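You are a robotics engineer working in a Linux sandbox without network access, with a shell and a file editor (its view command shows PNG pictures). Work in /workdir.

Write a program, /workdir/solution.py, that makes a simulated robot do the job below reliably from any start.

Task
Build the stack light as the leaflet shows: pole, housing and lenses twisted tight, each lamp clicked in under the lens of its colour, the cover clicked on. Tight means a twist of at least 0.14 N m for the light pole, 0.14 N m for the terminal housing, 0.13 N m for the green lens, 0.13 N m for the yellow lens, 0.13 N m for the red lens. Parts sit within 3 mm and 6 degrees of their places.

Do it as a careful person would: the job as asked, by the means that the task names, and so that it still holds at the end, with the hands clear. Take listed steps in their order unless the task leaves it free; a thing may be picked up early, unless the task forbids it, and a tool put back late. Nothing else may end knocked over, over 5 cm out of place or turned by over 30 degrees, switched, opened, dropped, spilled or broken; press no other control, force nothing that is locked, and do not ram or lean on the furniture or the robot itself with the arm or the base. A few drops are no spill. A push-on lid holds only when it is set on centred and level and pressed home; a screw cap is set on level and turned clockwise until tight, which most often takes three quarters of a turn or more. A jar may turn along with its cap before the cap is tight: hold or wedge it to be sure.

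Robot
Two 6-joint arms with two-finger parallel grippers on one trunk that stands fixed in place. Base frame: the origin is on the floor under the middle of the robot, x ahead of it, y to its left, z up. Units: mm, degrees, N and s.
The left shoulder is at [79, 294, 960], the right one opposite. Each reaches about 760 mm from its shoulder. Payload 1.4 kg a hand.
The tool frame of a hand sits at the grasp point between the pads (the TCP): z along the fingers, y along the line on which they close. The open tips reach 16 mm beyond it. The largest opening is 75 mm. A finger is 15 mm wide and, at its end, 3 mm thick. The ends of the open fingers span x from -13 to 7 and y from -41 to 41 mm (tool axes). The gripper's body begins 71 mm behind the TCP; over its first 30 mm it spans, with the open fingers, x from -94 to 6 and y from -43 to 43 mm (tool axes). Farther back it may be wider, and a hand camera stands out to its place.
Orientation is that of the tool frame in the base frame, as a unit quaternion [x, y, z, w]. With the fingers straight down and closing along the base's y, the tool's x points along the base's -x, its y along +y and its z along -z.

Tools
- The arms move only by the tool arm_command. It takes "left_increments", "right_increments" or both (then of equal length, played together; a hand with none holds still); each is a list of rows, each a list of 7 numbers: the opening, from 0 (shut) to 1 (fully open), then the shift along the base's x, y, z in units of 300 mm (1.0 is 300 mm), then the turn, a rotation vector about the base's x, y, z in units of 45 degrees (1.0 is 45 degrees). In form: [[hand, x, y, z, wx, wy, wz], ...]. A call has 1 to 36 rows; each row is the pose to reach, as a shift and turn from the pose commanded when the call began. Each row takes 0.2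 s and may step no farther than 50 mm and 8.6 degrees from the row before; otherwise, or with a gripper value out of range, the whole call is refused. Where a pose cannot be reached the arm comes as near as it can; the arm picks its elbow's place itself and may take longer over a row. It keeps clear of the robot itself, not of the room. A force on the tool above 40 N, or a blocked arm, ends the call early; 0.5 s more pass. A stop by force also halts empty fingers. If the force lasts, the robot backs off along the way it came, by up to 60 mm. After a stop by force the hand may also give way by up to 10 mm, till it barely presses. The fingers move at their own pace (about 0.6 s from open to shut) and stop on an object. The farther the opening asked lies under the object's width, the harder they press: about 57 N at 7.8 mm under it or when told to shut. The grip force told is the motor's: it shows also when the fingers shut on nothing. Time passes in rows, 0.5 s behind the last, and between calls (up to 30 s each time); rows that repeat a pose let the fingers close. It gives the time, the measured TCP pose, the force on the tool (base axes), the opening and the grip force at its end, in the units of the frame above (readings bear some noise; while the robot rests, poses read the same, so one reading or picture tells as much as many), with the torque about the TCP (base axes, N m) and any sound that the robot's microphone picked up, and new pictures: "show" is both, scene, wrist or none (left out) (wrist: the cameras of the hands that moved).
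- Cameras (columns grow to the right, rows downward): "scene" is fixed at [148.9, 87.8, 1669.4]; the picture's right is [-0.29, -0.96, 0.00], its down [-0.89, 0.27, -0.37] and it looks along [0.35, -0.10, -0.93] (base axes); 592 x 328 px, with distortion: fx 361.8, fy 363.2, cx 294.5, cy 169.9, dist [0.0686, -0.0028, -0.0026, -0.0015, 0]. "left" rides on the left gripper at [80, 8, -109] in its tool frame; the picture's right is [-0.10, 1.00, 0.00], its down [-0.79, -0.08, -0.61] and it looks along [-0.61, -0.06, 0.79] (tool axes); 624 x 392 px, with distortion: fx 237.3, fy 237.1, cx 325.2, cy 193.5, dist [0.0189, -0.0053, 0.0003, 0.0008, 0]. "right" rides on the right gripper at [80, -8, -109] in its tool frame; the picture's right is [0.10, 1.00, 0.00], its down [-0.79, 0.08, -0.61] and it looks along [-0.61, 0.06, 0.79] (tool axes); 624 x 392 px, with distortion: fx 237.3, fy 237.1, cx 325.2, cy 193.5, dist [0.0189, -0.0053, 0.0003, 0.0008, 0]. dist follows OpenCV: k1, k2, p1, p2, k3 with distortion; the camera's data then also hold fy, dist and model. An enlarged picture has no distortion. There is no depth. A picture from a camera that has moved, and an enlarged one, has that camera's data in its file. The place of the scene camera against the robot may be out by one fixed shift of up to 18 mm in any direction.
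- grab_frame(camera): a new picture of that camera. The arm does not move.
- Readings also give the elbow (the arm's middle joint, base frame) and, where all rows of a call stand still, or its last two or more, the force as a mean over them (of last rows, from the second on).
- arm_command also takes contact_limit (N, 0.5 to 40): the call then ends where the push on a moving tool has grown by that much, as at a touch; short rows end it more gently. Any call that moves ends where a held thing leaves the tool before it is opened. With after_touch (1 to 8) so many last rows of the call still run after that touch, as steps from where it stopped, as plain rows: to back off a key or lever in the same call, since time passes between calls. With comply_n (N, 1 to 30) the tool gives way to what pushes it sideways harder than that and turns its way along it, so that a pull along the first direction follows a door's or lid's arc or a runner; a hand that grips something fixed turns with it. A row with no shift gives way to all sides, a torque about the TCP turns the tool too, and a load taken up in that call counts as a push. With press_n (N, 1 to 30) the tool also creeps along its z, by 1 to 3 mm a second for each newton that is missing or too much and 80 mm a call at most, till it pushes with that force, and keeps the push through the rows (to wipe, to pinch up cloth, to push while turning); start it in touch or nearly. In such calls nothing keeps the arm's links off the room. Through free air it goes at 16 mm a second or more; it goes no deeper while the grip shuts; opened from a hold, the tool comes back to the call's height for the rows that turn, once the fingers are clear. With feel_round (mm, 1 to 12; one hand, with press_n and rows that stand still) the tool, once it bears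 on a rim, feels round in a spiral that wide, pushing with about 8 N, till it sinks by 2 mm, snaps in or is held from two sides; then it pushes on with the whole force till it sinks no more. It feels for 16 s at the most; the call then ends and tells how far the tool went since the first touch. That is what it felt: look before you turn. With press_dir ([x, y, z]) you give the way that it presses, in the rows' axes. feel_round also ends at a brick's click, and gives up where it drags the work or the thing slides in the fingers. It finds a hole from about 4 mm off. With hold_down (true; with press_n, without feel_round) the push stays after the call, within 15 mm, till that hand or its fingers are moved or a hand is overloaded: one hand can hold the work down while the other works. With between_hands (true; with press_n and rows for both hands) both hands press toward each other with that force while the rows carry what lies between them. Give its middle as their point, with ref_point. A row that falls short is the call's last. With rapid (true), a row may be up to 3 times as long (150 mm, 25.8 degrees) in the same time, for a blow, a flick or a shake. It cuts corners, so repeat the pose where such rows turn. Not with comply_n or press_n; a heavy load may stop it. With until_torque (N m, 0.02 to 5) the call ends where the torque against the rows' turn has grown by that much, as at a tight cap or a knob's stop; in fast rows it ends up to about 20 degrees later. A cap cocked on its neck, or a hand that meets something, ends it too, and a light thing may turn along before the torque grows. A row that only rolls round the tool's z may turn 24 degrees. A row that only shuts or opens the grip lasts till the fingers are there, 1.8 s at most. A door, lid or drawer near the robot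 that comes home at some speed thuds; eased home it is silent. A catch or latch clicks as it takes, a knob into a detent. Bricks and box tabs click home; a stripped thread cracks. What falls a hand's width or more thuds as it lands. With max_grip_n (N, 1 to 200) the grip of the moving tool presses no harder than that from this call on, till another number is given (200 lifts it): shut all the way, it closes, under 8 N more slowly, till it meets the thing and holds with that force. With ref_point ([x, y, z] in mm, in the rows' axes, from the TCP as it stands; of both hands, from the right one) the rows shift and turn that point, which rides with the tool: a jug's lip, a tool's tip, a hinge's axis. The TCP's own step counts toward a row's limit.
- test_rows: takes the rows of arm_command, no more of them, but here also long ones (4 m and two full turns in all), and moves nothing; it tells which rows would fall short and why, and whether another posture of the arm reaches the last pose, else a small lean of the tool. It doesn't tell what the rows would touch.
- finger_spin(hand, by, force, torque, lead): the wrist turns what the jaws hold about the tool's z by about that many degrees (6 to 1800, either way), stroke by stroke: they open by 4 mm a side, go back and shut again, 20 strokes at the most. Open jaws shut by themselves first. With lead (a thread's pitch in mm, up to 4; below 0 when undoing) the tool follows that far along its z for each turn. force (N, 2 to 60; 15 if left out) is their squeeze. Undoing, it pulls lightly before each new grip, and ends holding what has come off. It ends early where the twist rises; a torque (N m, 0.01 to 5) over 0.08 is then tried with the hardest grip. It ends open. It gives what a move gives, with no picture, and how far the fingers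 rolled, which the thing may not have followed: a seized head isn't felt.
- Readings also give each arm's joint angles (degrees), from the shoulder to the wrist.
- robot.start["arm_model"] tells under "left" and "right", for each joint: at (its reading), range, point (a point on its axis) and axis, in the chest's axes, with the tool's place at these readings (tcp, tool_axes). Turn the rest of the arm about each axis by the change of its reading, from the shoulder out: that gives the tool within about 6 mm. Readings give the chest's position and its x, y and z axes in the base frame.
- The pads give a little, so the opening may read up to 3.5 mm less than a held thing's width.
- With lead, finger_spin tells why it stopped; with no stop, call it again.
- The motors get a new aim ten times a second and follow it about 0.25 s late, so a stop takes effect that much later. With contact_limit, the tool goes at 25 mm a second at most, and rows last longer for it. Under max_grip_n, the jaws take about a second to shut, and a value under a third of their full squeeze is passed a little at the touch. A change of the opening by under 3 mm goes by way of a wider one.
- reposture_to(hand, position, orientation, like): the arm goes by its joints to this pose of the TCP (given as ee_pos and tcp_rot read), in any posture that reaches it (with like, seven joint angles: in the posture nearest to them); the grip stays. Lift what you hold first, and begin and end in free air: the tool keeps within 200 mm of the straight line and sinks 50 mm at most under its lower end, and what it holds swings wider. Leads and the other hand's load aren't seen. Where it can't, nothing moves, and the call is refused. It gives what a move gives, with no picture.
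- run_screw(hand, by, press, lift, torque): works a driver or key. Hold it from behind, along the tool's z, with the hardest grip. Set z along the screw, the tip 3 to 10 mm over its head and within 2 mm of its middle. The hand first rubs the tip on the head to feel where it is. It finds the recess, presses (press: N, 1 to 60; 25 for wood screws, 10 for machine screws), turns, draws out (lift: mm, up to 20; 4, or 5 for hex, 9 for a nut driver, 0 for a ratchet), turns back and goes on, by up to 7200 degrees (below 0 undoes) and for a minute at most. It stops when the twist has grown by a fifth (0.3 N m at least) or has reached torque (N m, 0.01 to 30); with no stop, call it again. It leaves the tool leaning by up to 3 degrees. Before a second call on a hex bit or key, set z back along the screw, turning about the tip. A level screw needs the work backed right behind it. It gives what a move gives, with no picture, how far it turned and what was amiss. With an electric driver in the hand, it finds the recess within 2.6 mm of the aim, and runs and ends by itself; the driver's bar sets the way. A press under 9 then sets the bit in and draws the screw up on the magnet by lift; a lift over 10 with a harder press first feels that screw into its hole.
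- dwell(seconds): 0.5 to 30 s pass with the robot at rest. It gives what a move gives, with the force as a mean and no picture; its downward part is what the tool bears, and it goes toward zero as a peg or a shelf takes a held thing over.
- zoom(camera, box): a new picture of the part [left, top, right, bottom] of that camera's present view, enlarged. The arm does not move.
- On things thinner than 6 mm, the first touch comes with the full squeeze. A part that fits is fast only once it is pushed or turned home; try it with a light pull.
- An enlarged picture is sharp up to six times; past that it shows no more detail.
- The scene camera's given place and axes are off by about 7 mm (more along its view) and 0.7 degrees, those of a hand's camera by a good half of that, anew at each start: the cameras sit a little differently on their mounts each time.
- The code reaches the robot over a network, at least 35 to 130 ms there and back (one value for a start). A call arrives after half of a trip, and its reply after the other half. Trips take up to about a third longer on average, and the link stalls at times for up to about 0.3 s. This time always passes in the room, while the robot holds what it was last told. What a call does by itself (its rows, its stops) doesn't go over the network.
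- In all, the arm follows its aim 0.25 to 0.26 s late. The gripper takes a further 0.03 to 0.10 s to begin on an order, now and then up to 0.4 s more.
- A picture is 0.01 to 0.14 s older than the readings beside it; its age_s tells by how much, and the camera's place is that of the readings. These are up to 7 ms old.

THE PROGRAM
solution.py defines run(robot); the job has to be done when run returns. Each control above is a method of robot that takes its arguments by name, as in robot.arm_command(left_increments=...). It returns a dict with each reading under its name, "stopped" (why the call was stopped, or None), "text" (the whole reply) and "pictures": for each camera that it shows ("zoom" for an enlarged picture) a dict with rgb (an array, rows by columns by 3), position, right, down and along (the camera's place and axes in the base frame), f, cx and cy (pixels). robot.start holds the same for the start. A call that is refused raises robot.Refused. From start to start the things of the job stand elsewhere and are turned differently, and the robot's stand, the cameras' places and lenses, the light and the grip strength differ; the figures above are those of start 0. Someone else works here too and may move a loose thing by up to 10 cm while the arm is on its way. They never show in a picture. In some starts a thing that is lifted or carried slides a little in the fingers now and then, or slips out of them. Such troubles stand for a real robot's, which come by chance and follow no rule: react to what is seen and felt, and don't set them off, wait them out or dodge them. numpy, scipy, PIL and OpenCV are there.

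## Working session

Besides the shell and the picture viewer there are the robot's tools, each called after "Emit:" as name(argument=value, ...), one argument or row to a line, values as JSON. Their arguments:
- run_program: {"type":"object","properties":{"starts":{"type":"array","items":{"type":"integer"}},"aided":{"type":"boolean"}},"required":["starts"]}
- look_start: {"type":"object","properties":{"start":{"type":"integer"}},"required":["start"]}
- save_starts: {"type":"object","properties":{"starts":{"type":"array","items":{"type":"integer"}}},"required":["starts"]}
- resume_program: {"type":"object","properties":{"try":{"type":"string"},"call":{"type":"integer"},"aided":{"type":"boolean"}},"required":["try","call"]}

Start 0 reads:
time: 0.0
left_ee_pos: [346.8, 195.5, 956.9]
left_tcp_rot: [0.003, 1.0, 0.005, 0.009]
left_contact_force: [0.2, 0.2, -0.8]
left_wrist_torque: [0.0, 0.0, -0.01]
left_opening: 75.0
left_grip_force: 0.0
left_joint angles: [18.0, 15.9, 0.0, 91.6, 71.8, 90.9, 17.6]
left_elbow: [148.0, 271.9, 1214.0]
right_ee_pos: [304.3, -136.2, 956.4]
right_tcp_rot: [-0.005, 1.0, 0.011, 0.002]
right_contact_force: [0.0, -0.4, -0.9]
right_wrist_torque: [0.0, -0.02, 0.0]
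right_opening: 75.0
right_grip_force: 0.1
right_joint angles: [29.2, 12.5, 0.0, 96.0, 70.7, 89.0, 28.5]
right_elbow: [127.1, -262.1, 1218.1]
chest position: [0.2, -0.1, 960.0]
chest axes: [[1.0, -0.0002, 0.0], [0.0002, 1.0, 0.0], [0.0, 0.0, 1.0]]
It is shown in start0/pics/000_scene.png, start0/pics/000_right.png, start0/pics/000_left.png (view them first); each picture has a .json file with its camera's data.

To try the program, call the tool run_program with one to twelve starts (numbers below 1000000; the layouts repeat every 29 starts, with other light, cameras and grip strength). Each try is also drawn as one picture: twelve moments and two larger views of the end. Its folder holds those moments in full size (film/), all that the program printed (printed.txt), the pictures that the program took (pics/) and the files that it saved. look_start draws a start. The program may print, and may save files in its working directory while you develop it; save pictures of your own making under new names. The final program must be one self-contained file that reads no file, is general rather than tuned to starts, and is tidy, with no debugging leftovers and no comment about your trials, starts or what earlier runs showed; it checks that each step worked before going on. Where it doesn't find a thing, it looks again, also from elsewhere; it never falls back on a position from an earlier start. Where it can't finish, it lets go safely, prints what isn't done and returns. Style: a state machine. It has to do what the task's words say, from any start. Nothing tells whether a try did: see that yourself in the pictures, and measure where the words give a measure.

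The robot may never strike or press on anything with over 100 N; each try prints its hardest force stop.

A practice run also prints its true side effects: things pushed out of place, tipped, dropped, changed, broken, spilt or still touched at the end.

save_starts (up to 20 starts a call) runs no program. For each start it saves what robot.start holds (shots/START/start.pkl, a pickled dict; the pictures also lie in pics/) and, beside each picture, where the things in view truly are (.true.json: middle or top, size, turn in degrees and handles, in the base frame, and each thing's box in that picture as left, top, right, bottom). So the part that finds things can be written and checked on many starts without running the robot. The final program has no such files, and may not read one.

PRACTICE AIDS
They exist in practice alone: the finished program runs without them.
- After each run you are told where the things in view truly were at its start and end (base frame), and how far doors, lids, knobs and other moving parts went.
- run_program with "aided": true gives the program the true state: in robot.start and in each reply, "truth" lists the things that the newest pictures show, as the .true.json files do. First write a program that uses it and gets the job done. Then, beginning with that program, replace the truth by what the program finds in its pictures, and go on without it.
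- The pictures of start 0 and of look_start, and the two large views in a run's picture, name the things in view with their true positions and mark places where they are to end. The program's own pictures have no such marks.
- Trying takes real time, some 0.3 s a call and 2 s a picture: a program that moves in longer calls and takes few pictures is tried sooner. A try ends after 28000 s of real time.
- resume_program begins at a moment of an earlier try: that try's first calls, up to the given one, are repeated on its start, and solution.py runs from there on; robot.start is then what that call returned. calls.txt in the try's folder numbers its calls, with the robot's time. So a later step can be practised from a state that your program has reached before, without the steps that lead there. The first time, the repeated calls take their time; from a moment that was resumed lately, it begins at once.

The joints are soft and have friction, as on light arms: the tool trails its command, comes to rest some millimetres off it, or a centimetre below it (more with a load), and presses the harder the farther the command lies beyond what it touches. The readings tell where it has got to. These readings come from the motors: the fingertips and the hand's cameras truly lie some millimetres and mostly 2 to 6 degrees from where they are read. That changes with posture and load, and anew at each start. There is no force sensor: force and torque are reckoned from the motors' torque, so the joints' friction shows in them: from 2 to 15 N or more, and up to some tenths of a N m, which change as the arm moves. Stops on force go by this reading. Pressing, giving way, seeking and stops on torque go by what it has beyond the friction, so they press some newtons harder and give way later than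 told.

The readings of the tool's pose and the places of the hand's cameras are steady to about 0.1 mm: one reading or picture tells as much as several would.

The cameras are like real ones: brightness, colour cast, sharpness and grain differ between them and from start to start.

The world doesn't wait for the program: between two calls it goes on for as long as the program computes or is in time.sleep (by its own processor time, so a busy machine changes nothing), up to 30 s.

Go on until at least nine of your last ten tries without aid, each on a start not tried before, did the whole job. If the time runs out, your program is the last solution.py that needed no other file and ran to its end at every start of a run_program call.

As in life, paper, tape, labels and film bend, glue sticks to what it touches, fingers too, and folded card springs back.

```bash
cd /workdir; ls -laR . | head -50; cat start0/pics/*.json; nproc; free -g; python3 -V; python3 -c "import cv2, scipy, numpy; print(cv2.__version__, scipy.__version__, numpy.__version__)"; pip list 2>/dev/null
```

```text
.:
total 16
drwxr-xr-x  4 agent agent 4096 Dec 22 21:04 .
drwxr-xr-x 22 root  root  4096 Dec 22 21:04 ..
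drwxr-xr-x  2 agent agent 4096 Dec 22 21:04 pics
drwxr-xr-x  3 agent agent 4096 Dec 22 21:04 start0

./pics:
total 8
drwxr-xr-x 2 agent agent 4096 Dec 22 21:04 .
drwxr-xr-x 4 agent agent 4096 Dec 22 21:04 ..

./start0:
total 12
drwxr-xr-x 3 agent agent 4096 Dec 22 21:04 .
drwxr-xr-x 4 agent agent 4096 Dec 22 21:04 ..
drwxr-xr-x 2 agent agent 4096 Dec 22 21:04 pics

./start0/pics:
total 1044
drwxr-xr-x 2 agent agent   4096 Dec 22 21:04 .
drwxr-xr-x 3 agent agent   4096 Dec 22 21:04 ..
-rw-r--r-- 1 agent agent    274 Jan  1  1970 000_left.json
-rw-r--r-- 1 agent agent 370743 Jan  1  1970 000_left.png
-rw-r--r-- 1 agent agent    274 Jan  1  1970 000_right.json
-rw-r--r-- 1 agent agent 365412 Jan  1  1970 000_right.png
-rw-r--r-- 1 agent agent    275 Jan  1  1970 000_scene.json
-rw-r--r-- 1 agent agent 307036 Jan  1  1970 000_scene.png
{"position": [265.3, 201.4, 1064.5], "right": [0.1033, 0.9946, 0.0109], "down": [0.7759, -0.0874, 0.6247], "along": [0.6223, -0.056, -0.7808], "f": 237.3, "cx": 325.2, "cy": 193.5, "fy": 237.1, "dist": [0.0189, -0.0053, 0.0003, 0.0008, 0], "model": "radial", "age_s": 0.066}{"position": [223.9, -147.7, 1064.7], "right": [-0.1087, 0.9939, 0.0204], "down": [0.7841, 0.0731, 0.6164], "along": [0.6112, 0.083, -0.7872], "f": 237.3, "cx": 325.2, "cy": 193.5, "fy": 237.1, "dist": [0.0189, -0.0053, 0.0003, 0.0008, 0], "model": "radial", "age_s": 0.081}{"position": [148.9, 87.8, 1669.4], "right": [-0.2855, -0.9584, 0.0], "down": [-0.8912, 0.2654, -0.3678], "along": [0.3525, -0.105, -0.9299], "f": 361.8, "cx": 294.5, "cy": 169.9, "fy": 363.2, "dist": [0.0686, -0.0028, -0.0026, -0.0015, 0], "model": "radial", "age_s": 0.095}2
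               total        used        free      shared  buff/cache   available
Mem:               3           0           3           0           0           3
Swap:              0           0           0
Python 3.13.15
4.12.0 1.16.1 2.3.5
```

View /workdir/start0/pics/000_scene.png

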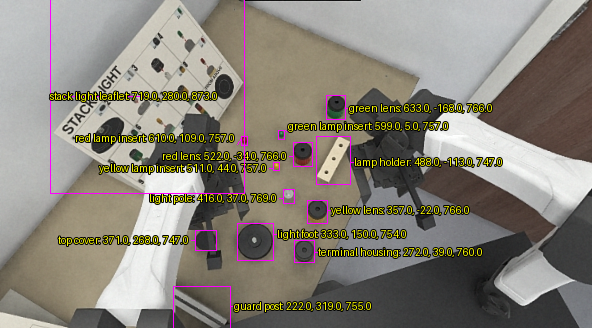

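View /workdir/start0/pics/000_right.png

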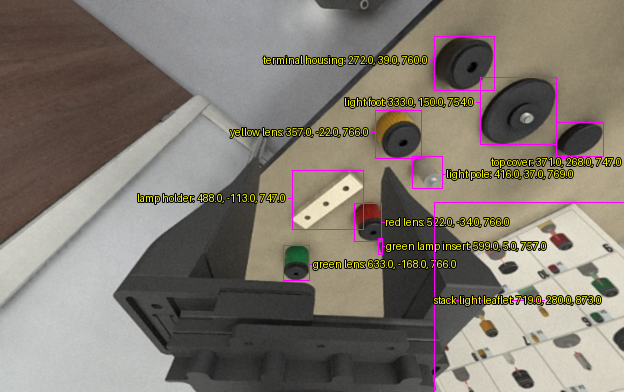

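View /workdir/start0/pics/000_left.png

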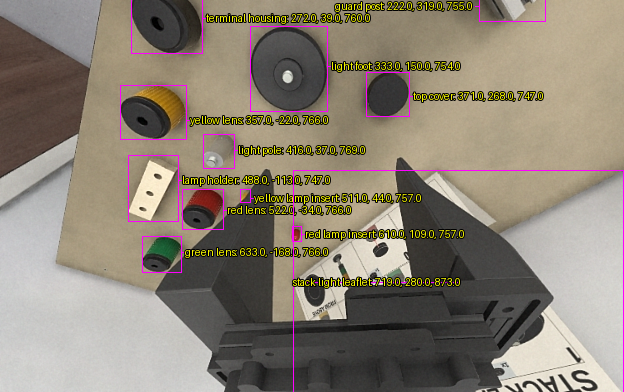

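Emit:
save_starts(
  starts=[0,1,2,3,4,5,6,7,8,9,10,11,12,13,14,15],
)

```text
shots/0: start.pkl, pics/000_scene.true.json, pics/000_right.true.json, pics/000_left.true.json
shots/1: start.pkl, pics/000_scene.true.json, pics/000_right.true.json, pics/000_left.true.json
shots/2: start.pkl, pics/000_scene.true.json, pics/000_right.true.json, pics/000_left.true.json
shots/3: start.pkl, pics/000_scene.true.json, pics/000_right.true.json, pics/000_left.true.json
shots/4: start.pkl, pics/000_scene.true.json, pics/000_right.true.json, pics/000_left.true.json
shots/5: start.pkl, pics/000_scene.true.json, pics/000_right.true.json, pics/000_left.true.json
shots/6: start.pkl, pics/000_scene.true.json, pics/000_right.true.json, pics/000_left.true.json
shots/7: start.pkl, pics/000_scene.true.json, pics/000_right.true.json, pics/000_left.true.json
shots/8: start.pkl, pics/000_scene.true.json, pics/000_right.true.json, pics/000_left.true.json
shots/9: start.pkl, pics/000_scene.true.json, pics/000_right.true.json, pics/000_left.true.json
shots/10: start.pkl, pics/000_scene.true.json, pics/000_right.true.json, pics/000_left.true.json
shots/11: start.pkl, pics/000_scene.true.json, pics/000_right.true.json, pics/000_left.true.json
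shots/12: start.pkl, pics/000_scene.true.json, pics/000_right.true.json, pics/000_left.true.json
shots/13: start.pkl, pics/000_scene.true.json, pics/000_right.true.json, pics/000_left.true.json
shots/14: start.pkl, pics/000_scene.true.json, pics/000_right.true.json, pics/000_left.true.json
shots/15: start.pkl, pics/000_scene.true.json, pics/000_right.true.json, pics/000_left.true.json
```

Emit:
look_start(
  start=1,
)

```text
time: 0.0
left_ee_pos: [357.0, 176.2, 956.2]
left_tcp_rot: [0.008, 1.0, 0.007, 0.009]
left_contact_force: [0.1, -0.3, -0.4]
left_wrist_torque: [0.0, -0.01, 0.02]
left_opening: 75.0
left_grip_force: 0.0
left_joint angles: [20.5, 19.4, 0.0, 87.0, 72.9, 91.1, 19.6]
left_elbow: [161.0, 262.1, 1208.9]
right_ee_pos: [278.7, -433.5, 953.7]
right_tcp_rot: [0.007, 1.0, -0.005, -0.016]
right_contact_force: [0.1, 0.1, 0.6]
right_wrist_torque: [-0.03, -0.01, -0.01]
right_opening: 75.0
right_grip_force: 0.1
right_joint angles: [-26.3, 6.5, 0.0, 104.0, 70.8, 91.3, -25.5]
right_elbow: [105.0, -322.1, 1222.1]
chest position: [0.0, 0.1, 960.1]
chest axes: [[1.0, 0.0, 0.0], [0.0, 1.0, 0.0], [0.0, 0.0, 1.0]]
pictures: runs/002_start1/pics/000_scene.png, runs/002_start1/pics/000_right.png, runs/002_start1/pics/000_left.png
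```

```bash
cd /workdir; ls -R shots/0 runs; cat shots/0/pics/000_scene.true.json; echo; python3 -c "
import pickle
d=pickle.load(open('shots/0/start.pkl','rb'))
for k,v in d.items():
    if k=='pictures':
        for c,p in v.items(): print(c,{a:(b if a!='rgb' else b.shape) for a,b in p.items()})
    else: print(k,repr(v))
"
```

```text
runs:
002_start1

runs/002_start1:
pics

runs/002_start1/pics:
000_left.json
000_left.png
000_right.json
000_right.png
000_scene.json
000_scene.png

shots/0:
pics
start.pkl

shots/0/pics:
000_left.json
000_left.png
000_left.true.json
000_right.json
000_right.png
000_right.true.json
000_scene.json
000_scene.png
000_scene.true.json
{"time_s": 0.0, "things": [{"name": "light foot", "centre": [333.0, 150.0, 754.0], "size": [90.0, 90.0, 29.0], "yaw": -127.0, "tilt": 0, "foot_top_z": [740.0, 769.0], "box": [237, 223, 273, 260]}, {"name": "light pole", "centre": [416.0, 37.0, 769.0], "size": [25.0, 25.0, 59.0], "yaw": 146.0, "tilt": 0, "foot_top_z": [740.0, 799.0], "box": [283, 189, 294, 203]}, {"name": "terminal housing", "centre": [272.0, 39.0, 760.0], "size": [50.0, 50.0, 40.0], "yaw": 48.0, "tilt": 0, "foot_top_z": [740.0, 780.0], "box": [294, 240, 314, 262]}, {"name": "green lamp insert", "centre": [599.0, 5.0, 757.0], "size": [16.0, 16.0, 34.0], "yaw": -161.0, "tilt": 0, "foot_top_z": [740.0, 774.0], "box": [278, 130, 284, 139]}, {"name": "green lens", "centre": [633.0, -168.0, 766.0], "size": [50.0, 50.0, 52.0], "yaw": -116.0, "tilt": 0, "foot_top_z": [740.0, 792.0], "box": [326, 95, 345, 119]}, {"name": "yellow lamp insert", "centre": [511.0, 44.0, 757.0], "size": [16.0, 16.0, 34.0], "yaw": 166.0, "tilt": 0, "foot_top_z": [740.0, 774.0], "box": [273, 162, 279, 170]}, {"name": "yellow lens", "centre": [357.0, -22.0, 766.0], "size": [50.0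, 50.0, 52.0], "yaw": 17.0, "tilt": 0, "foot_top_z": [740.0, 792.0], "box": [307, 200, 327, 223]}, {"name": "red lamp insert", "centre": [610.0, 109.0, 757.0], "size": [16.0, 16.0, 34.0], "yaw": -72.0, "tilt": 0, "foot_top_z": [740.0, 774.0], "box": [241, 136, 247, 145]}, {"name": "red lens", "centre": [522.0, -34.0, 766.0], "size": [50.0, 50.0, 52.0], "yaw": -120.0, "tilt": 0, "foot_top_z": [740.0, 792.0], "box": [293, 142, 312, 166]}, {"name": "top cover", "centre": [371.0, 268.0, 747.0], "size": [50.0, 50.0, 15.0], "yaw": 165.0, "tilt": 0, "foot_top_z": [740.0, 755.0], "box": [195, 230, 216, 250]}, {"name": "guard post", "centre": [222.0, 319.0, 755.0], "size": [30.0, 30.0, 209.0], "yaw": -45.0, "tilt": 90, "foot_top_z": [740.0, 770.0], "box": [173, 286, 230, 329]}, {"name": "lamp holder", "centre": [488.0, -113.0, 747.0], "size": [136.0, 36.0, 14.0], "yaw": -45.0, "tilt": 0, "foot_top_z": [740.0, 754.0], "box": [316, 136, 350, 184]}, {"name": "stack light leaflet", "centre": [719.0, 280.0, 873.0], "size": [420.0, 193.0, 265.0], "yaw": -44.0, "tilt": 0, "foot_top_z": [740.0, 1005.0], "box": [50, -5, 244, 193]}]}
stopped None
text 'time: 0.0\nleft_ee_pos: [346.8, 195.5, 956.9]\nleft_tcp_rot: [0.003, 1.0, 0.005, 0.009]\nleft_contact_force: [0.2, 0.2, -0.8]\nleft_wrist_torque: [0.0, 0.0, -0.01]\nleft_opening: 75.0\nleft_grip_force: 0.0\nleft_joint angles: [18.0, 15.9, 0.0, 91.6, 71.8, 90.9, 17.6]\nleft_elbow: [148.0, 271.9, 1214.0]\nright_ee_pos: [304.3, -136.2, 956.4]\nright_tcp_rot: [-0.005, 1.0, 0.011, 0.002]\nright_contact_force: [0.0, -0.4, -0.9]\nright_wrist_torque: [0.0, -0.02, 0.0]\nright_opening: 75.0\nright_grip_force: 0.1\nright_joint angles: [29.2, 12.5, 0.0, 96.0, 70.7, 89.0, 28.5]\nright_elbow: [127.1, -262.1, 1218.1]\nchest position: [0.2, -0.1, 960.0]\nchest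 axes: [[1.0, -0.0002, 0.0], [0.0002, 1.0, 0.0], [0.0, 0.0, 1.0]]'
time 0.0
left_ee_pos [346.8, 195.5, 956.9]
left_tcp_rot [0.003, 1.0, 0.005, 0.009]
left_contact_force [0.2, 0.2, -0.8]
left_wrist_torque [0.0, 0.0, -0.01]
left_opening 75.0
left_grip_force 0.0
left_joint angles [18.0, 15.9, 0.0, 91.6, 71.8, 90.9, 17.6]
left_elbow [148.0, 271.9, 1214.0]
right_ee_pos [304.3, -136.2, 956.4]
right_tcp_rot [-0.005, 1.0, 0.011, 0.002]
right_contact_force [0.0, -0.4, -0.9]
right_wrist_torque [0.0, -0.02, 0.0]
right_opening 75.0
right_grip_force 0.1
right_joint angles [29.2, 12.5, 0.0, 96.0, 70.7, 89.0, 28.5]
right_elbow [127.1, -262.1, 1218.1]
chest position [0.2, -0.1, 960.0]
chest axes [[1.0, -0.0002, 0.0], [0.0002, 1.0, 0.0], [0.0, 0.0, 1.0]]
scene {'position': array([ 148.9,   87.8, 1669.4]), 'right': array([-0.2855, -0.9584,  0.    ]), 'down': array([-0.8912,  0.2654, -0.3678]), 'along': array([ 0.3525, -0.105 , -0.9299]), 'f': 361.8, 'cx': 294.5, 'cy': 169.9, 'fy': 363.2, 'dist': array([ 0.0686, -0.0028, -0.0026, -0.0015,  0.    ]), 'model': 'radial', 'age_s': 0.095, 'rgb': (328, 592, 3)}
right {'position': array([ 223.9, -147.7, 1064.7]), 'right': array([-0.1087,  0.9939,  0.0204]), 'down': array([0.7841, 0.0731, 0.6164]), 'along': array([ 0.6112,  0.083 , -0.7872]), 'f': 237.3, 'cx': 325.2, 'cy': 193.5, 'fy': 237.1, 'dist': array([ 0.0189, -0.0053,  0.0003,  0.0008,  0.    ]), 'model': 'radial', 'age_s': 0.081, 'rgb': (392, 624, 3)}
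left {'position': array([ 265.3,  201.4, 1064.5]), 'right': array([0.1033, 0.9946, 0.0109]), 'down': array([ 0.7759, -0.0874,  0.6247]), 'along': array([ 0.6223, -0.056 , -0.7808]), 'f': 237.3, 'cx': 325.2, 'cy': 193.5, 'fy': 237.1, 'dist': array([ 0.0189, -0.0053,  0.0003,  0.0008,  0.    ]), 'model': 'radial', 'age_s': 0.066, 'rgb': (392, 624, 3)}
arm_model {'left': {'at': [17.98, 15.86, 0.0, 91.57, 71.83, 90.86, 17.62], 'range': [[-148.0, 173.0], [-88.0, 118.0], [0.0, 0.0], [2.0, 175.0], [-88.0, 88.0], [2.0, 178.0], [-118.0, 118.0]], 'point': [[60.0, 300.0, -40.9], [79.0, 293.8, 0.0], [79.0, 293.8, 0.0], [147.6, 271.5, 254.0], [387.0, 193.8, 237.8], [425.5, 181.3, 164.3], [388.6, 193.9, 128.5]], 'axis': [[0.0, 0.0, -1.0], [0.3087, 0.9511, 0.0], [0.0, 0.0, 0.0], [0.3087, 0.9511, 0.0], [0.3087, 0.9511, 0.0], [0.9511, -0.3087, 0.0129], [-0.017, -0.0103, 0.9998]], 'slides': [False, False, False, False, False, False, False], 'tcp': [346.8, 195.5, -3.2], 'tool_axes': [[-0.9998, 0.0064, -0.0169], [0.0062, 0.9999, 0.0104], [0.017, 0.0103, -0.9998]]}, 'right': {'at': [29.18, 12.55, 0.0, 96.0, 70.69, 88.99, 28.55], 'range': [[-148.0, 173.0], [-88.0, 118.0], [0.0, 0.0], [2.0, 175.0], [-88.0, 88.0], [2.0, 178.0], [-118.0, 118.0]], 'point': [[60.0, -300.0, -40.9], [77.4, -290.2, 0.0], [77.4, -290.2, 0.0], [127.5, -262.3, 257.7], [347.0, -139.7, 236.6], [382.3, -120.0, 163.2], [348.0, -138.5, 127.4]], 'axis': [[0.0, 0.0, 1.0], [-0.4876, 0.8731, 0.0], [0.0, 0.0, 0.0], [-0.4876, 0.8731, 0.0], [-0.4876, 0.8731, 0.0], [-0.873, -0.4875, -0.0133], [0.003, 0.0219, -0.9998]], 'slides': [False, False, False, False, False, False, False], 'tcp': [304.4, -136.1, -3.8], 'tool_axes': [[-0.9999, -0.0111, -0.0033], [-0.0112, 0.9997, 0.0218], [0.003, 0.0219, -0.9998]]}}
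```

View /workdir/runs/002_start1/pics/000_scene.png

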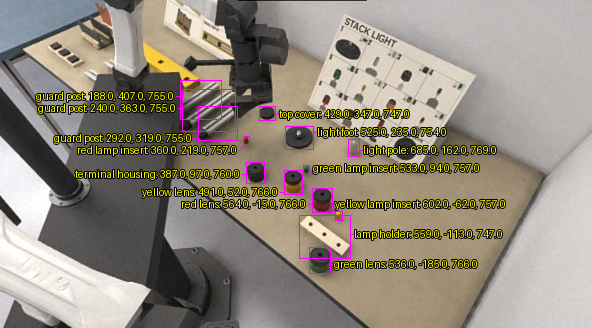

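Emit:
save_starts(
  starts=[16,17,18,19,20,21,22,23,24,25,26,27,28],
)

```text
shots/16: start.pkl, pics/000_scene.true.json, pics/000_right.true.json, pics/000_left.true.json
shots/17: start.pkl, pics/000_scene.true.json, pics/000_right.true.json, pics/000_left.true.json
shots/18: start.pkl, pics/000_scene.true.json, pics/000_right.true.json, pics/000_left.true.json
shots/19: start.pkl, pics/000_scene.true.json, pics/000_right.true.json, pics/000_left.true.json
shots/20: start.pkl, pics/000_scene.true.json, pics/000_right.true.json, pics/000_left.true.json
shots/21: start.pkl, pics/000_scene.true.json, pics/000_right.true.json, pics/000_left.true.json
shots/22: start.pkl, pics/000_scene.true.json, pics/000_right.true.json, pics/000_left.true.json
shots/23: start.pkl, pics/000_scene.true.json, pics/000_right.true.json, pics/000_left.true.json
shots/24: start.pkl, pics/000_scene.true.json, pics/000_right.true.json, pics/000_left.true.json
shots/25: start.pkl, pics/000_scene.true.json, pics/000_right.true.json, pics/000_left.true.json
shots/26: start.pkl, pics/000_scene.true.json, pics/000_right.true.json, pics/000_left.true.json
shots/27: start.pkl, pics/000_scene.true.json, pics/000_right.true.json, pics/000_left.true.json
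shots/28: start.pkl, pics/000_scene.true.json, pics/000_right.true.json, pics/000_left.true.json
```

```bash
cd /workdir; mkdir -p dev; cat > dev/sheet.py <<'E'
import pickle, json, numpy as np, cv2
for part,rng in enumerate([range(0,12),range(12,24),range(24,29)]):
    ims=[]
    for s in rng:
        d=pickle.load(open(f'shots/{s}/start.pkl','rb'))
        im=d['pictures']['scene']['rgb'][:,:,::-1].copy()
        im=cv2.resize(im,(592,328))
        cv2.putText(im,str(s),(5,25),0,0.9,(0,0,255),2)
        ims.append(im)
    while len(ims)%3: ims.append(ims[0]*0)
    cv2.imwrite(f'dev/sheet{part}.png',np.vstack([np.hstack(ims[i:i+3]) for i in range(0,len(ims),3)]))
ab={'light foot':'F','light pole':'P','terminal housing':'H','green lamp insert':'g','green lens':'G','yellow lamp insert':'y','yellow lens':'Y','red lamp insert':'r','red lens':'R','top cover':'C','lamp holder':'hold','stack light leaflet':'leaf'}
for s in range(29):
    d=pickle.load(open(f'shots/{s}/start.pkl','rb'))
    T={}
    for c in ['scene','left','right']:
        for t in json.load(open(f'shots/{s}/pics/000_{c}.true.json'))['things']: T[t['name']]=t
    p=d['pictures']['scene']
    print(s,p['position'].round(),p['rgb'].shape[:2],p['f'],d['pictures']['left']['rgb'].shape[:2],d['pictures']['left']['f'],'chest',d['chest position'],'tz',T['light foot']['foot_top_z'][0], d['left_ee_pos'], d['right_ee_pos'])
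    print('   ',' '.join(f"{ab[n]}({T[n]['centre'][0]:.0f},{T[n]['centre'][1]:.0f}{'' if T[n]['tilt']==0 else ' tilt%d'%T[n]['tilt']})" if n in T else ab[n]+'?' for n in ab), [n for n in T if n not in ab][:0])
E
python3 dev/sheet.py
```

```text
0 [ 149.   88. 1669.] (328, 592) 361.8 (392, 624) 237.3 chest [0.2, -0.1, 960.0] tz 740.0 [346.8, 195.5, 956.9] [304.3, -136.2, 956.4]
    F(333,150) P(416,37) H(272,39) g(599,5) G(633,-168) y(511,44) Y(357,-22) r(610,109) R(522,-34) C(371,268) hold(488,-113) leaf(719,280) []
1 [ 425. -550. 1611.] (328, 592) 364.3 (392, 624) 237.3 chest [0.0, 0.1, 960.1] tz 740.0 [357.0, 176.2, 956.2] [278.7, -433.5, 953.7]
    F(525,235) P(685,162) H(387,97) g(533,94) G(536,-185) y(602,-62) Y(491,52) r(360,219) R(564,-15) C(429,347) hold(559,-113) leaf? []
2 [ 500. -334. 1708.] (328, 592) 442.9 (392, 624) 237.3 chest [0.1, 0.1, 960.1] tz 740.0 [321.6, 85.1, 957.5] [335.4, -210.0, 983.5]
    F(465,-80) P(455,163) H(307,-93) g(480,53) G(757,-151) y(600,-76) Y(332,10) r(616,-199) R(439,-200) C(562,-14) hold(559,-255) leaf? []
3 [-1351.    62.  2160.] (328, 592) 442.9 (392, 624) 237.3 chest [0.0, -0.1, 959.9] tz 740.0 [319.9, 236.2, 955.2] [284.3, -418.3, 953.0]
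    F(657,21) P(388,218) H(350,321) g(527,-86) G(518,173) y(520,-38) Y(475,39) r(596,-194) R(386,9) C(277,164) hold(488,-113) leaf(597,350) []
4 [ 270.  -16. 1684.] (328, 592) 335.3 (392, 624) 237.3 chest [-0.0, -0.1, 960.0] tz 740.0 [356.0, 174.6, 956.9] [312.5, -116.4, 956.2]
    F(462,109) P(394,249) H(344,51) g(345,-31) G(684,-82) y(594,34) Y(555,178) r(304,-40) R(416,-6) C(634,90) hold(488,-113) leaf(731,269) []
5 [-757. 1089. 1720.] (328, 592) 442.9 (392, 624) 237.3 chest [-0.1, -0.1, 960.0] tz 740.0 [312.4, 536.8, 958.7] [260.6, -80.0, 1001.6]
    F(490,117) P(507,-106) H(294,-119) g(509,-174) G(508,-38) y(372,57) Y(578,-175) r(602,54) R(512,260) C(596,242) hold(365,-125) leaf? []
6 [-266.  200. 1308.] (328, 592) 442.9 (392, 624) 237.3 chest [0.1, -0.1, 960.1] tz 740.0 [356.2, 177.7, 957.0] [256.1, -87.6, 1015.7]
    F(563,25) P(415,-50) H(417,162) g(348,-45) G(480,98) y(457,-32) Y(270,-7) r(346,37) R(583,-140) C(325,226) hold(488,-184) leaf(674,227) []
7 [ 462. -188. 1679.] (328, 592) 303.2 (392, 624) 237.3 chest [0.1, 0.1, 960.1] tz 740.0 [337.7, 209.0, 956.6] [309.3, -128.3, 1000.6]
    F(571,-124) P(438,93) H(455,229) g(479,-12) G(365,47) y(452,-229) Y(564,144) r(387,114) R(622,82) C(268,212) hold(417,-113) leaf(608,328) []
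8 [-503.   36. 1526.] (328, 592) 442.9 (392, 624) 237.3 chest [0.1, 0.0, 960.1] tz 740.0 [343.2, 203.0, 977.1] [324.3, -80.7, 957.6]
    F(482,233) P(319,107) H(380,135) g(715,-256) G(415,-77) y(607,31) Y(467,64) r(677,67) R(602,-109) C(557,163) hold(559,-184) leaf? []
9 [-592.  190. 1560.] (328, 592) 442.9 (392, 624) 237.3 chest [-0.0, -0.0, 959.9] tz 740.0 [370.3, 213.8, 956.9] [280.3, -438.6, 1016.4]
    F(321,136) P(414,68) H(366,-34) g(421,-199) G(453,-4) y(515,-117) Y(473,104) r(559,-119) R(696,-51) C(569,46) hold(488,-184) leaf(716,166) []
10 [-152.   67. 1510.] (328, 592) 430.4 (392, 624) 237.3 chest [-0.0, 0.0, 959.9] tz 740.0 [300.6, 147.3, 1021.0] [307.8, -126.6, 1007.1]
    F(482,-27) P(620,30) H(446,218) g(352,36) G(366,-60) y(412,98) Y(220,7) r(673,-215) R(656,-125) C(539,95) hold(488,-184) leaf? []
11 [ 386. -165. 1720.] (328, 592) 425.4 (392, 624) 237.3 chest [0.1, -0.1, 960.1] tz 740.0 [268.0, 61.1, 995.8] [283.3, -178.2, 1018.6]
    F(445,-4) P(286,-112) H(422,119) g(613,-6) G(746,-255) y(588,-318) Y(659,-85) r(511,50) R(331,-66) C(299,69) hold(523,-219) leaf? []
12 [ 498. -156. 1641.] (328, 592) 334.8 (392, 624) 237.3 chest [-0.1, -0.1, 960.0] tz 740.0 [365.3, 220.7, 977.8] [268.2, -66.0, 993.7]
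    F(512,51) P(355,-70) H(409,182) g(477,158) G(667,-75) y(627,-188) Y(459,260) r(489,200) R(651,104) C(336,73) hold(488,-113) leaf(721,271) []
13 [ 367. -281. 1740.] (328, 592) 442.9 (392, 624) 237.3 chest [0.0, 0.0, 960.1] tz 740.0 [283.5, 182.4, 1001.8] [279.8, -435.4, 978.4]
    F(515,75) P(278,-68) H(400,-28) g(468,-54) G(332,138) y(531,-133) Y(443,179) r(639,-169) R(559,-78) C(384,306) hold(488,-184) leaf(693,242) []
14 [ 264.  204. 1765.] (328, 592) 327.9 (392, 624) 237.3 chest [0.2, 0.0, 960.1] tz 740.0 [267.9, 453.0, 1006.9] [349.8, -179.8, 957.0]
    F(479,-92) P(457,73) H(329,182) g(530,-6) G(606,-3) y(347,-24) Y(544,187) r(369,26) R(482,-259) C(631,116) hold(365,-125) leaf? []
15 [ 342. -285. 1758.] (328, 592) 304.5 (392, 624) 237.3 chest [0.1, 0.0, 959.9] tz 740.0 [315.3, 121.2, 956.2] [286.3, -175.6, 1019.3]
    F(506,-36) P(393,126) H(476,248) g(428,-110) G(463,-261) y(686,-291) Y(373,7) r(323,127) R(668,-186) C(430,174) hold(523,-219) leaf? []
16 [ 149. -127. 1692.] (328, 592) 288.4 (392, 624) 237.3 chest [-0.1, 0.1, 960.1] tz 740.0 [316.4, 101.5, 958.4] [346.2, -190.9, 956.6]
    F(420,27) P(221,76) H(502,96) g(405,-119) G(751,-116) y(592,-123) Y(315,-82) r(636,-110) R(550,-7) C(314,151) hold(488,-184) leaf(695,212) []
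17 [-581.   64. 1357.] (328, 592) 442.9 (392, 624) 237.3 chest [-0.2, -0.1, 960.2] tz 740.0 [337.4, 206.8, 955.8] [320.3, -92.0, 955.8]
    F(534,46) P(604,92) H(480,191) g(446,-117) G(617,-8) y(308,45) Y(382,174) r(479,102) R(570,176) C(339,328) hold(523,-78) leaf(695,344) []
18 [-826.  379. 1844.] (328, 592) 442.9 (392, 624) 237.3 chest [-0.1, -0.2, 960.1] tz 740.0 [378.1, 215.1, 957.9] [322.8, -84.3, 957.3]
    F(472,106) P(375,-152) H(292,61) g(606,-17) G(401,8) y(542,-105) Y(456,-63) r(637,7) R(530,1) C(387,200) hold(453,-149) leaf(543,304) []
19 [ 433. -221. 1702.] (328, 592) 321.6 (392, 624) 237.3 chest [-0.1, 0.1, 960.1] tz 740.0 [250.7, 104.7, 1016.6] [302.2, -141.0, 956.6]
    F(593,49) P(484,65) H(398,-93) g(380,-23) G(556,-144) y(558,-37) Y(381,181) r(505,-114) R(439,109) C(467,0) hold(488,-184) leaf? []
20 [ 112.  566. 1470.] (328, 592) 442.9 (392, 624) 237.3 chest [-0.3, 0.0, 960.0] tz 740.0 [299.0, 151.9, 996.6] [264.0, -70.6, 985.3]
    F(533,51) P(398,199) H(559,186) g(677,-92) G(441,-249) y(604,-62) Y(540,294) r(524,-125) R(688,11) C(659,180) hold(465,-125) leaf? []
21 [  14.   22. 2069.] (328, 592) 442.9 (392, 624) 237.3 chest [0.1, 0.0, 960.0] tz 740.0 [327.6, 222.1, 989.9] [309.7, -118.3, 957.6]
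    F(699,-31) P(529,92) H(412,233) g(469,90) G(314,35) y(517,144) Y(362,153) r(217,118) R(601,31) C(413,-12) hold(488,-113) leaf(604,373) []
22 [-137.  664. 1083.] (328, 592) 442.9 (392, 624) 237.3 chest [-0.1, 0.0, 959.9] tz 740.0 [343.8, 198.8, 955.6] [322.2, -91.9, 956.4]
    F(297,71) P(396,265) H(393,166) g(687,20) G(655,-80) y(307,-59) Y(434,92) r(544,-37) R(529,73) C(307,338) hold(453,-78) leaf(579,349) []
23 [ 366. -196. 1684.] (328, 592) 442.9 (392, 624) 237.3 chest [0.0, -0.1, 959.9] tz 740.0 [307.0, 129.5, 957.1] [347.1, -187.2, 956.9]
    F(579,-66) P(340,111) H(444,-23) g(549,14) G(711,-190) y(318,-18) Y(420,232) r(482,180) R(375,-132) C(268,178) hold(488,-184) leaf(735,195) []
24 [-667.  180. 1597.] (328, 592) 442.9 (392, 624) 237.3 chest [0.0, 0.1, 960.0] tz 740.0 [304.5, 254.5, 1024.7] [287.5, -411.8, 954.2]
    F(491,85) P(291,114) H(355,41) g(496,-51) G(573,-30) y(435,-130) Y(317,369) r(347,-65) R(627,57) C(401,135) hold(453,-78) leaf(671,252) []
25 [-292.  124. 1319.] (328, 592) 442.9 (392, 624) 237.3 chest [-0.1, 0.0, 959.8] tz 740.0 [339.7, 205.3, 956.0] [319.7, -96.8, 956.9]
    F(474,60) P(492,179) H(397,137) g(338,102) G(555,124) y(609,-25) Y(388,-61) r(398,-186) R(524,-84) C(318,179) hold(488,-184) leaf(693,187) []
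26 [ 353. -114. 1758.] (328, 592) 442.9 (392, 624) 237.3 chest [-0.3, -0.1, 960.2] tz 740.0 [354.5, 170.9, 957.1] [312.2, -115.9, 957.2]
    F(489,70) P(521,-63) H(350,-30) g(380,69) G(567,10) y(693,-72) Y(398,146) r(409,26) R(670,55) C(352,248) hold(488,-113) leaf(637,339) []
27 [-1203.  -139.  2086.] (328, 592) 442.9 (392, 624) 237.3 chest [0.1, 0.1, 960.0] tz 740.0 [258.5, 90.7, 1018.5] [313.8, -110.0, 957.1]
    F(634,-64) P(410,87) H(442,-14) g(310,73) G(548,-138) y(470,-234) Y(346,144) r(503,116) R(438,173) C(246,104) hold(417,-113) leaf? []
28 [ 205. -511. 2029.] (328, 592) 442.9 (392, 624) 237.3 chest [0.1, -0.1, 959.9] tz 740.0 [314.8, 106.8, 991.4] [303.7, -139.2, 956.9]
    F(350,61) P(378,176) H(338,-94) g? G(566,-129) y(417,-152) Y(403,-235) r(730,-109) R(677,23) C(552,134) hold(523,-219) leaf(681,252) []
```

View /workdir/dev/sheet0.png

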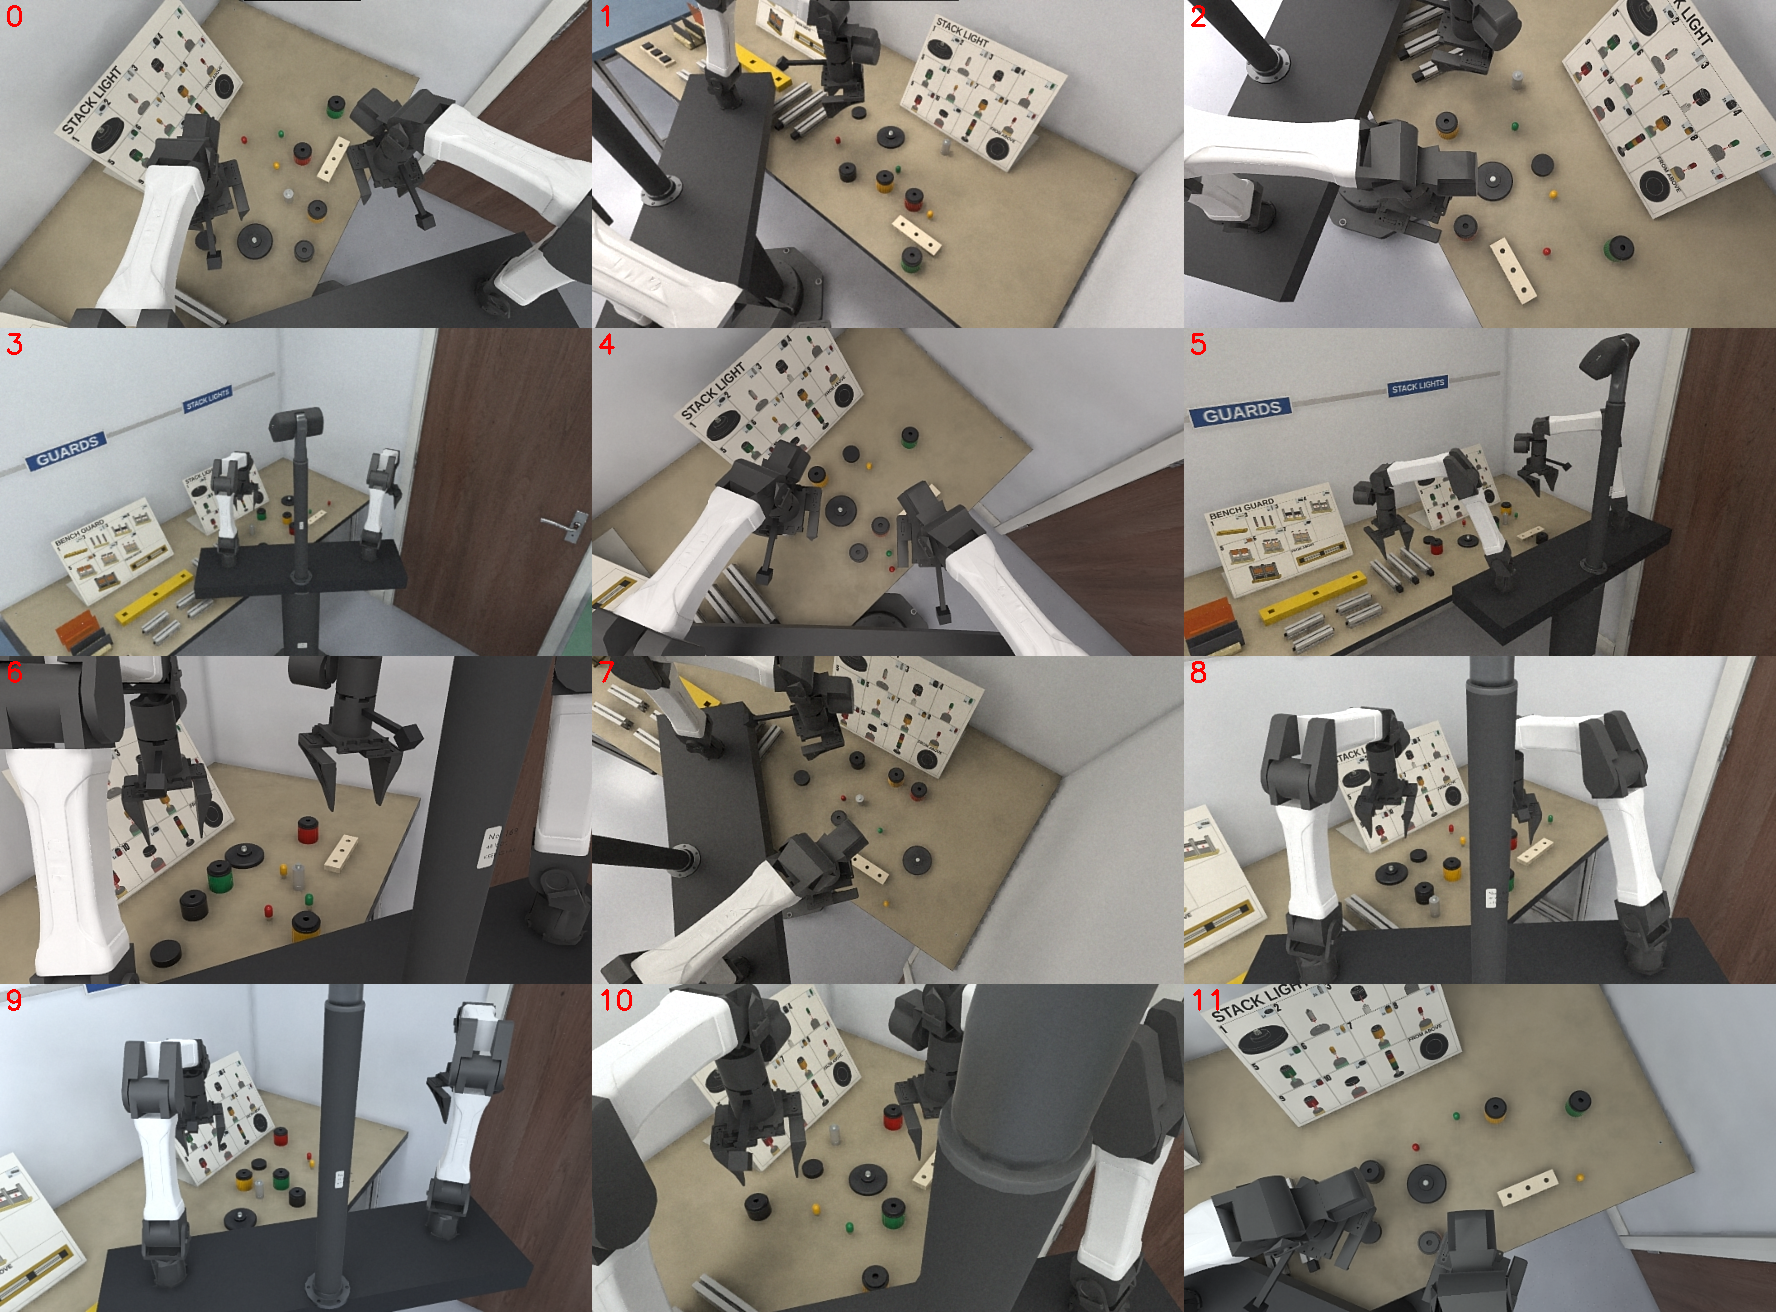

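```bash
cd /workdir; cat > solution.py <<'E'
import numpy as np, cv2
def run(robot):
    T=robot.start['truth']
    print(type(T), T if not isinstance(T,dict) else T.keys())
    def z(cam,box,name):
        r=robot.zoom(camera=cam,box=box)
        p=r['pictures']['zoom']
        print(name,{k:v for k,v in p.items() if k!='rgb'},p['rgb'].shape, r.keys(), r.get('time'))
        cv2.imwrite(name+'.png',p['rgb'][:,:,::-1])
        return r
    r=z('scene',[300,10,480,175],'leaf')
    print(r['text'])
    z('scene',[325,10,415,90],'leaf_a')
    z('scene',[390,40,480,120],'leaf_b')
    z('scene',[305,60,395,140],'leaf_c')
    z('scene',[365,95,455,175],'leaf_d')
    z('scene',[230,95,370,215],'parts')
E
```

```text
(no output)
```

Emit:
run_program(
  starts=[1],
  aided=true,
)

```text
start 1: the program ran to its end; ended at 0 s after 6 calls; force stops 0; side effects: none; picture: runs/004_start1/film.png
truly, at the start (base frame, mm): light foot middle [525.0, 235.0, 754.0], turned -31.0 degrees; light pole middle [685.0, 162.0, 769.0], turned -52.0 degrees; terminal housing middle [387.0, 97.0, 760.0], turned 49.0 degrees; green lamp insert middle [533.0, 94.0, 757.0], turned -31.0 degrees; green lens middle [536.0, -185.0, 766.0], turned -18.0 degrees; yellow lamp insert middle [602.0, -62.0, 757.0], turned -36.0 degrees; yellow lens middle [491.0, 52.0, 766.0], turned 74.0 degrees; red lamp insert middle [360.0, 219.0, 757.0], turned 59.0 degrees; red lens middle [564.0, -15.0, 766.0], turned 157.0 degrees; top cover middle [429.0, 347.0, 747.0], turned 117.0 degrees; guard post middle [292.0, 319.0, 755.0], turned -45.0 degrees; guard post middle [240.0, 363.0, 755.0], turned -45.0 degrees; guard post middle [188.0, 407.0, 755.0], turned -45.0 degrees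; lamp holder middle [559.0, -113.0, 747.0], turned -45.0 degrees
truly, at the end (base frame, mm): light foot middle [525.0, 235.0, 754.0], turned -31.0 degrees; light pole middle [685.0, 162.0, 769.0], turned -52.0 degrees; terminal housing middle [387.0, 97.0, 760.0], turned 49.0 degrees; green lamp insert middle [533.0, 94.0, 757.0], turned -31.0 degrees; green lens middle [536.0, -185.0, 766.0], turned -18.0 degrees; yellow lamp insert middle [602.0, -62.0, 757.0], turned -36.0 degrees; yellow lens middle [491.0, 52.0, 766.0], turned 74.0 degrees; red lamp insert middle [360.0, 219.0, 757.0], turned 59.0 degrees; red lens middle [564.0, -15.0, 766.0], turned 157.0 degrees; top cover middle [429.0, 347.0, 747.0], turned 117.0 degrees; guard post middle [292.0, 319.0, 755.0], turned -45.0 degrees; guard post middle [240.0, 363.0, 755.0], turned -45.0 degrees; guard post middle [188.0, 407.0, 755.0], turned -45.0 degrees; lamp holder middle [559.0, -113.0, 747.0], turned -45.0 degrees
{'name': 'guard post', 'centre': [188.0, 407.0, 755.0], 'size': [30.0, 30.0, 209.0], 'yaw': -45.0, 'tilt': 90, 'foot_top_z': [740.0, 770.0]}, {'name': 'lamp holder', 'centre': [559.0, -113.0, 747.0], 'size': [136.0, 36.0, 14.0], 'yaw': -45.0, 'tilt': 0, 'foot_top_z': [740.0, 754.0]}]
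leaf {'position': array([ 424.8, -550.2, 1610.6]), 'right': array([ 0.9956, -0.0935,  0.    ]), 'down': array([-0.0744, -0.7917, -0.6064]), 'along': array([ 0.0567,  0.6037, -0.7952]), 'f': 738.1, 'cx': 105.1, 'cy': 317.5, 'age_s': 0.017} (328, 592, 3) dict_keys(['stopped', 'text', '2.03 times; it has an f, cx and cy of its own', 'truth', 'pictures']) None
2.03 times; it has an f, cx and cy of its own
leaf_a {'position': array([ 424.8, -550.2, 1610.6]), 'right': array([ 0.9956, -0.0935,  0.    ]), 'down': array([-0.0744, -0.7917, -0.6064]), 'along': array([ 0.0567,  0.6037, -0.7952]), 'f': 1529.1, 'cx': -18.0, 'cy': 657.9, 'age_s': 0.021} (328, 592, 3) dict_keys(['stopped', 'text', '4.20 times; it has an f, cx and cy of its own', 'truth', 'pictures']) None
leaf_b {'position': array([ 424.8, -550.2, 1610.6]), 'right': array([ 0.9956, -0.0935,  0.    ]), 'down': array([-0.0744, -0.7917, -0.6064]), 'along': array([ 0.0567,  0.6037, -0.7952]), 'f': 1515.0, 'cx': -279.6, 'cy': 530.0, 'age_s': 0.035} (328, 592, 3) dict_keys(['stopped', 'text', '4.16 times; it has an f, cx and cy of its own', 'truth', 'pictures']) None
leaf_c {'position': array([ 424.8, -550.2, 1610.6]), 'right': array([ 0.9956, -0.0935,  0.    ]), 'down': array([-0.0744, -0.7917, -0.6064]), 'along': array([ 0.0567,  0.6037, -0.7952]), 'f': 1511.9, 'cx': 66.5, 'cy': 450.7, 'age_s': 0.015} (328, 592, 3) dict_keys(['stopped', 'text', '4.15 times; it has an f, cx and cy of its own', 'truth', 'pictures']) None
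leaf_d {'position': array([ 424.8, -550.2, 1610.6]), 'right': array([ 0.9956, -0.0935,  0.    ]), 'down': array([-0.0744, -0.7917, -0.6064]), 'along': array([ 0.0567,  0.6037, -0.7952]), 'f': 1507.2, 'cx': -177.7, 'cy': 306.5, 'age_s': 0.019} (328, 592, 3) dict_keys(['stopped', 'text', '4.14 times; it has an f, cx and cy of its own', 'truth', 'pictures']) None
parts {'position': array([ 424.8, -550.2, 1610.6]), 'right': array([ 0.9956, -0.0935,  0.    ]), 'down': array([-0.0744, -0.7917, -0.6064]), 'along': array([ 0.0567,  0.6037, -0.7952]), 'f': 1003.1, 'cx': 280.7, 'cy': 204.4, 'age_s': 0.033} (328, 592, 3) dict_keys(['stopped', 'text', '2.75 times; it has an f, cx and cy of its own', 'truth', 'pictures']) None
```

```bash
cd /workdir; ls -R runs/004_start1; cat runs/004_start1/calls.txt; cd runs/004_start1; python3 -c "
import cv2,numpy as np
r=lambda n:cv2.imread(n+'.png')
im=np.vstack([np.hstack([r('leaf_a'),r('leaf_b')]),np.hstack([r('leaf_c'),r('leaf_d')]),np.hstack([r('leaf'),r('parts')])])
cv2.imwrite('/workdir/dev/v.png',cv2.resize(im,None,fx=1.5,fy=1.5,interpolation=cv2.INTER_CUBIC))"
```

```text
runs/004_start1:
calls.txt
film
film.png
leaf.png
leaf_a.png
leaf_b.png
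leaf_c.png
leaf_d.png
parts.png
pics
printed.txt
solution.py

runs/004_start1/film:
00_0s.png
01_0s.png
02_0s.png
03_0s.png
04_0s.png
05_0s.png
06_0s.png
07_0s.png
08_0s.png
09_0s.png
10_0s.png
11_0s.png

runs/004_start1/pics:
000_left.json
000_left.png
000_right.json
000_right.png
000_scene.json
000_scene.png
001_zoom.json
001_zoom.png
002_zoom.json
002_zoom.png
003_zoom.json
003_zoom.png
004_zoom.json
004_zoom.png
005_zoom.json
005_zoom.png
006_zoom.json
006_zoom.png
1 0.1 s zoom
2 0.1 s zoom
3 0.2 s zoom
4 0.3 s zoom
5 0.4 s zoom
6 0.4 s zoom
```

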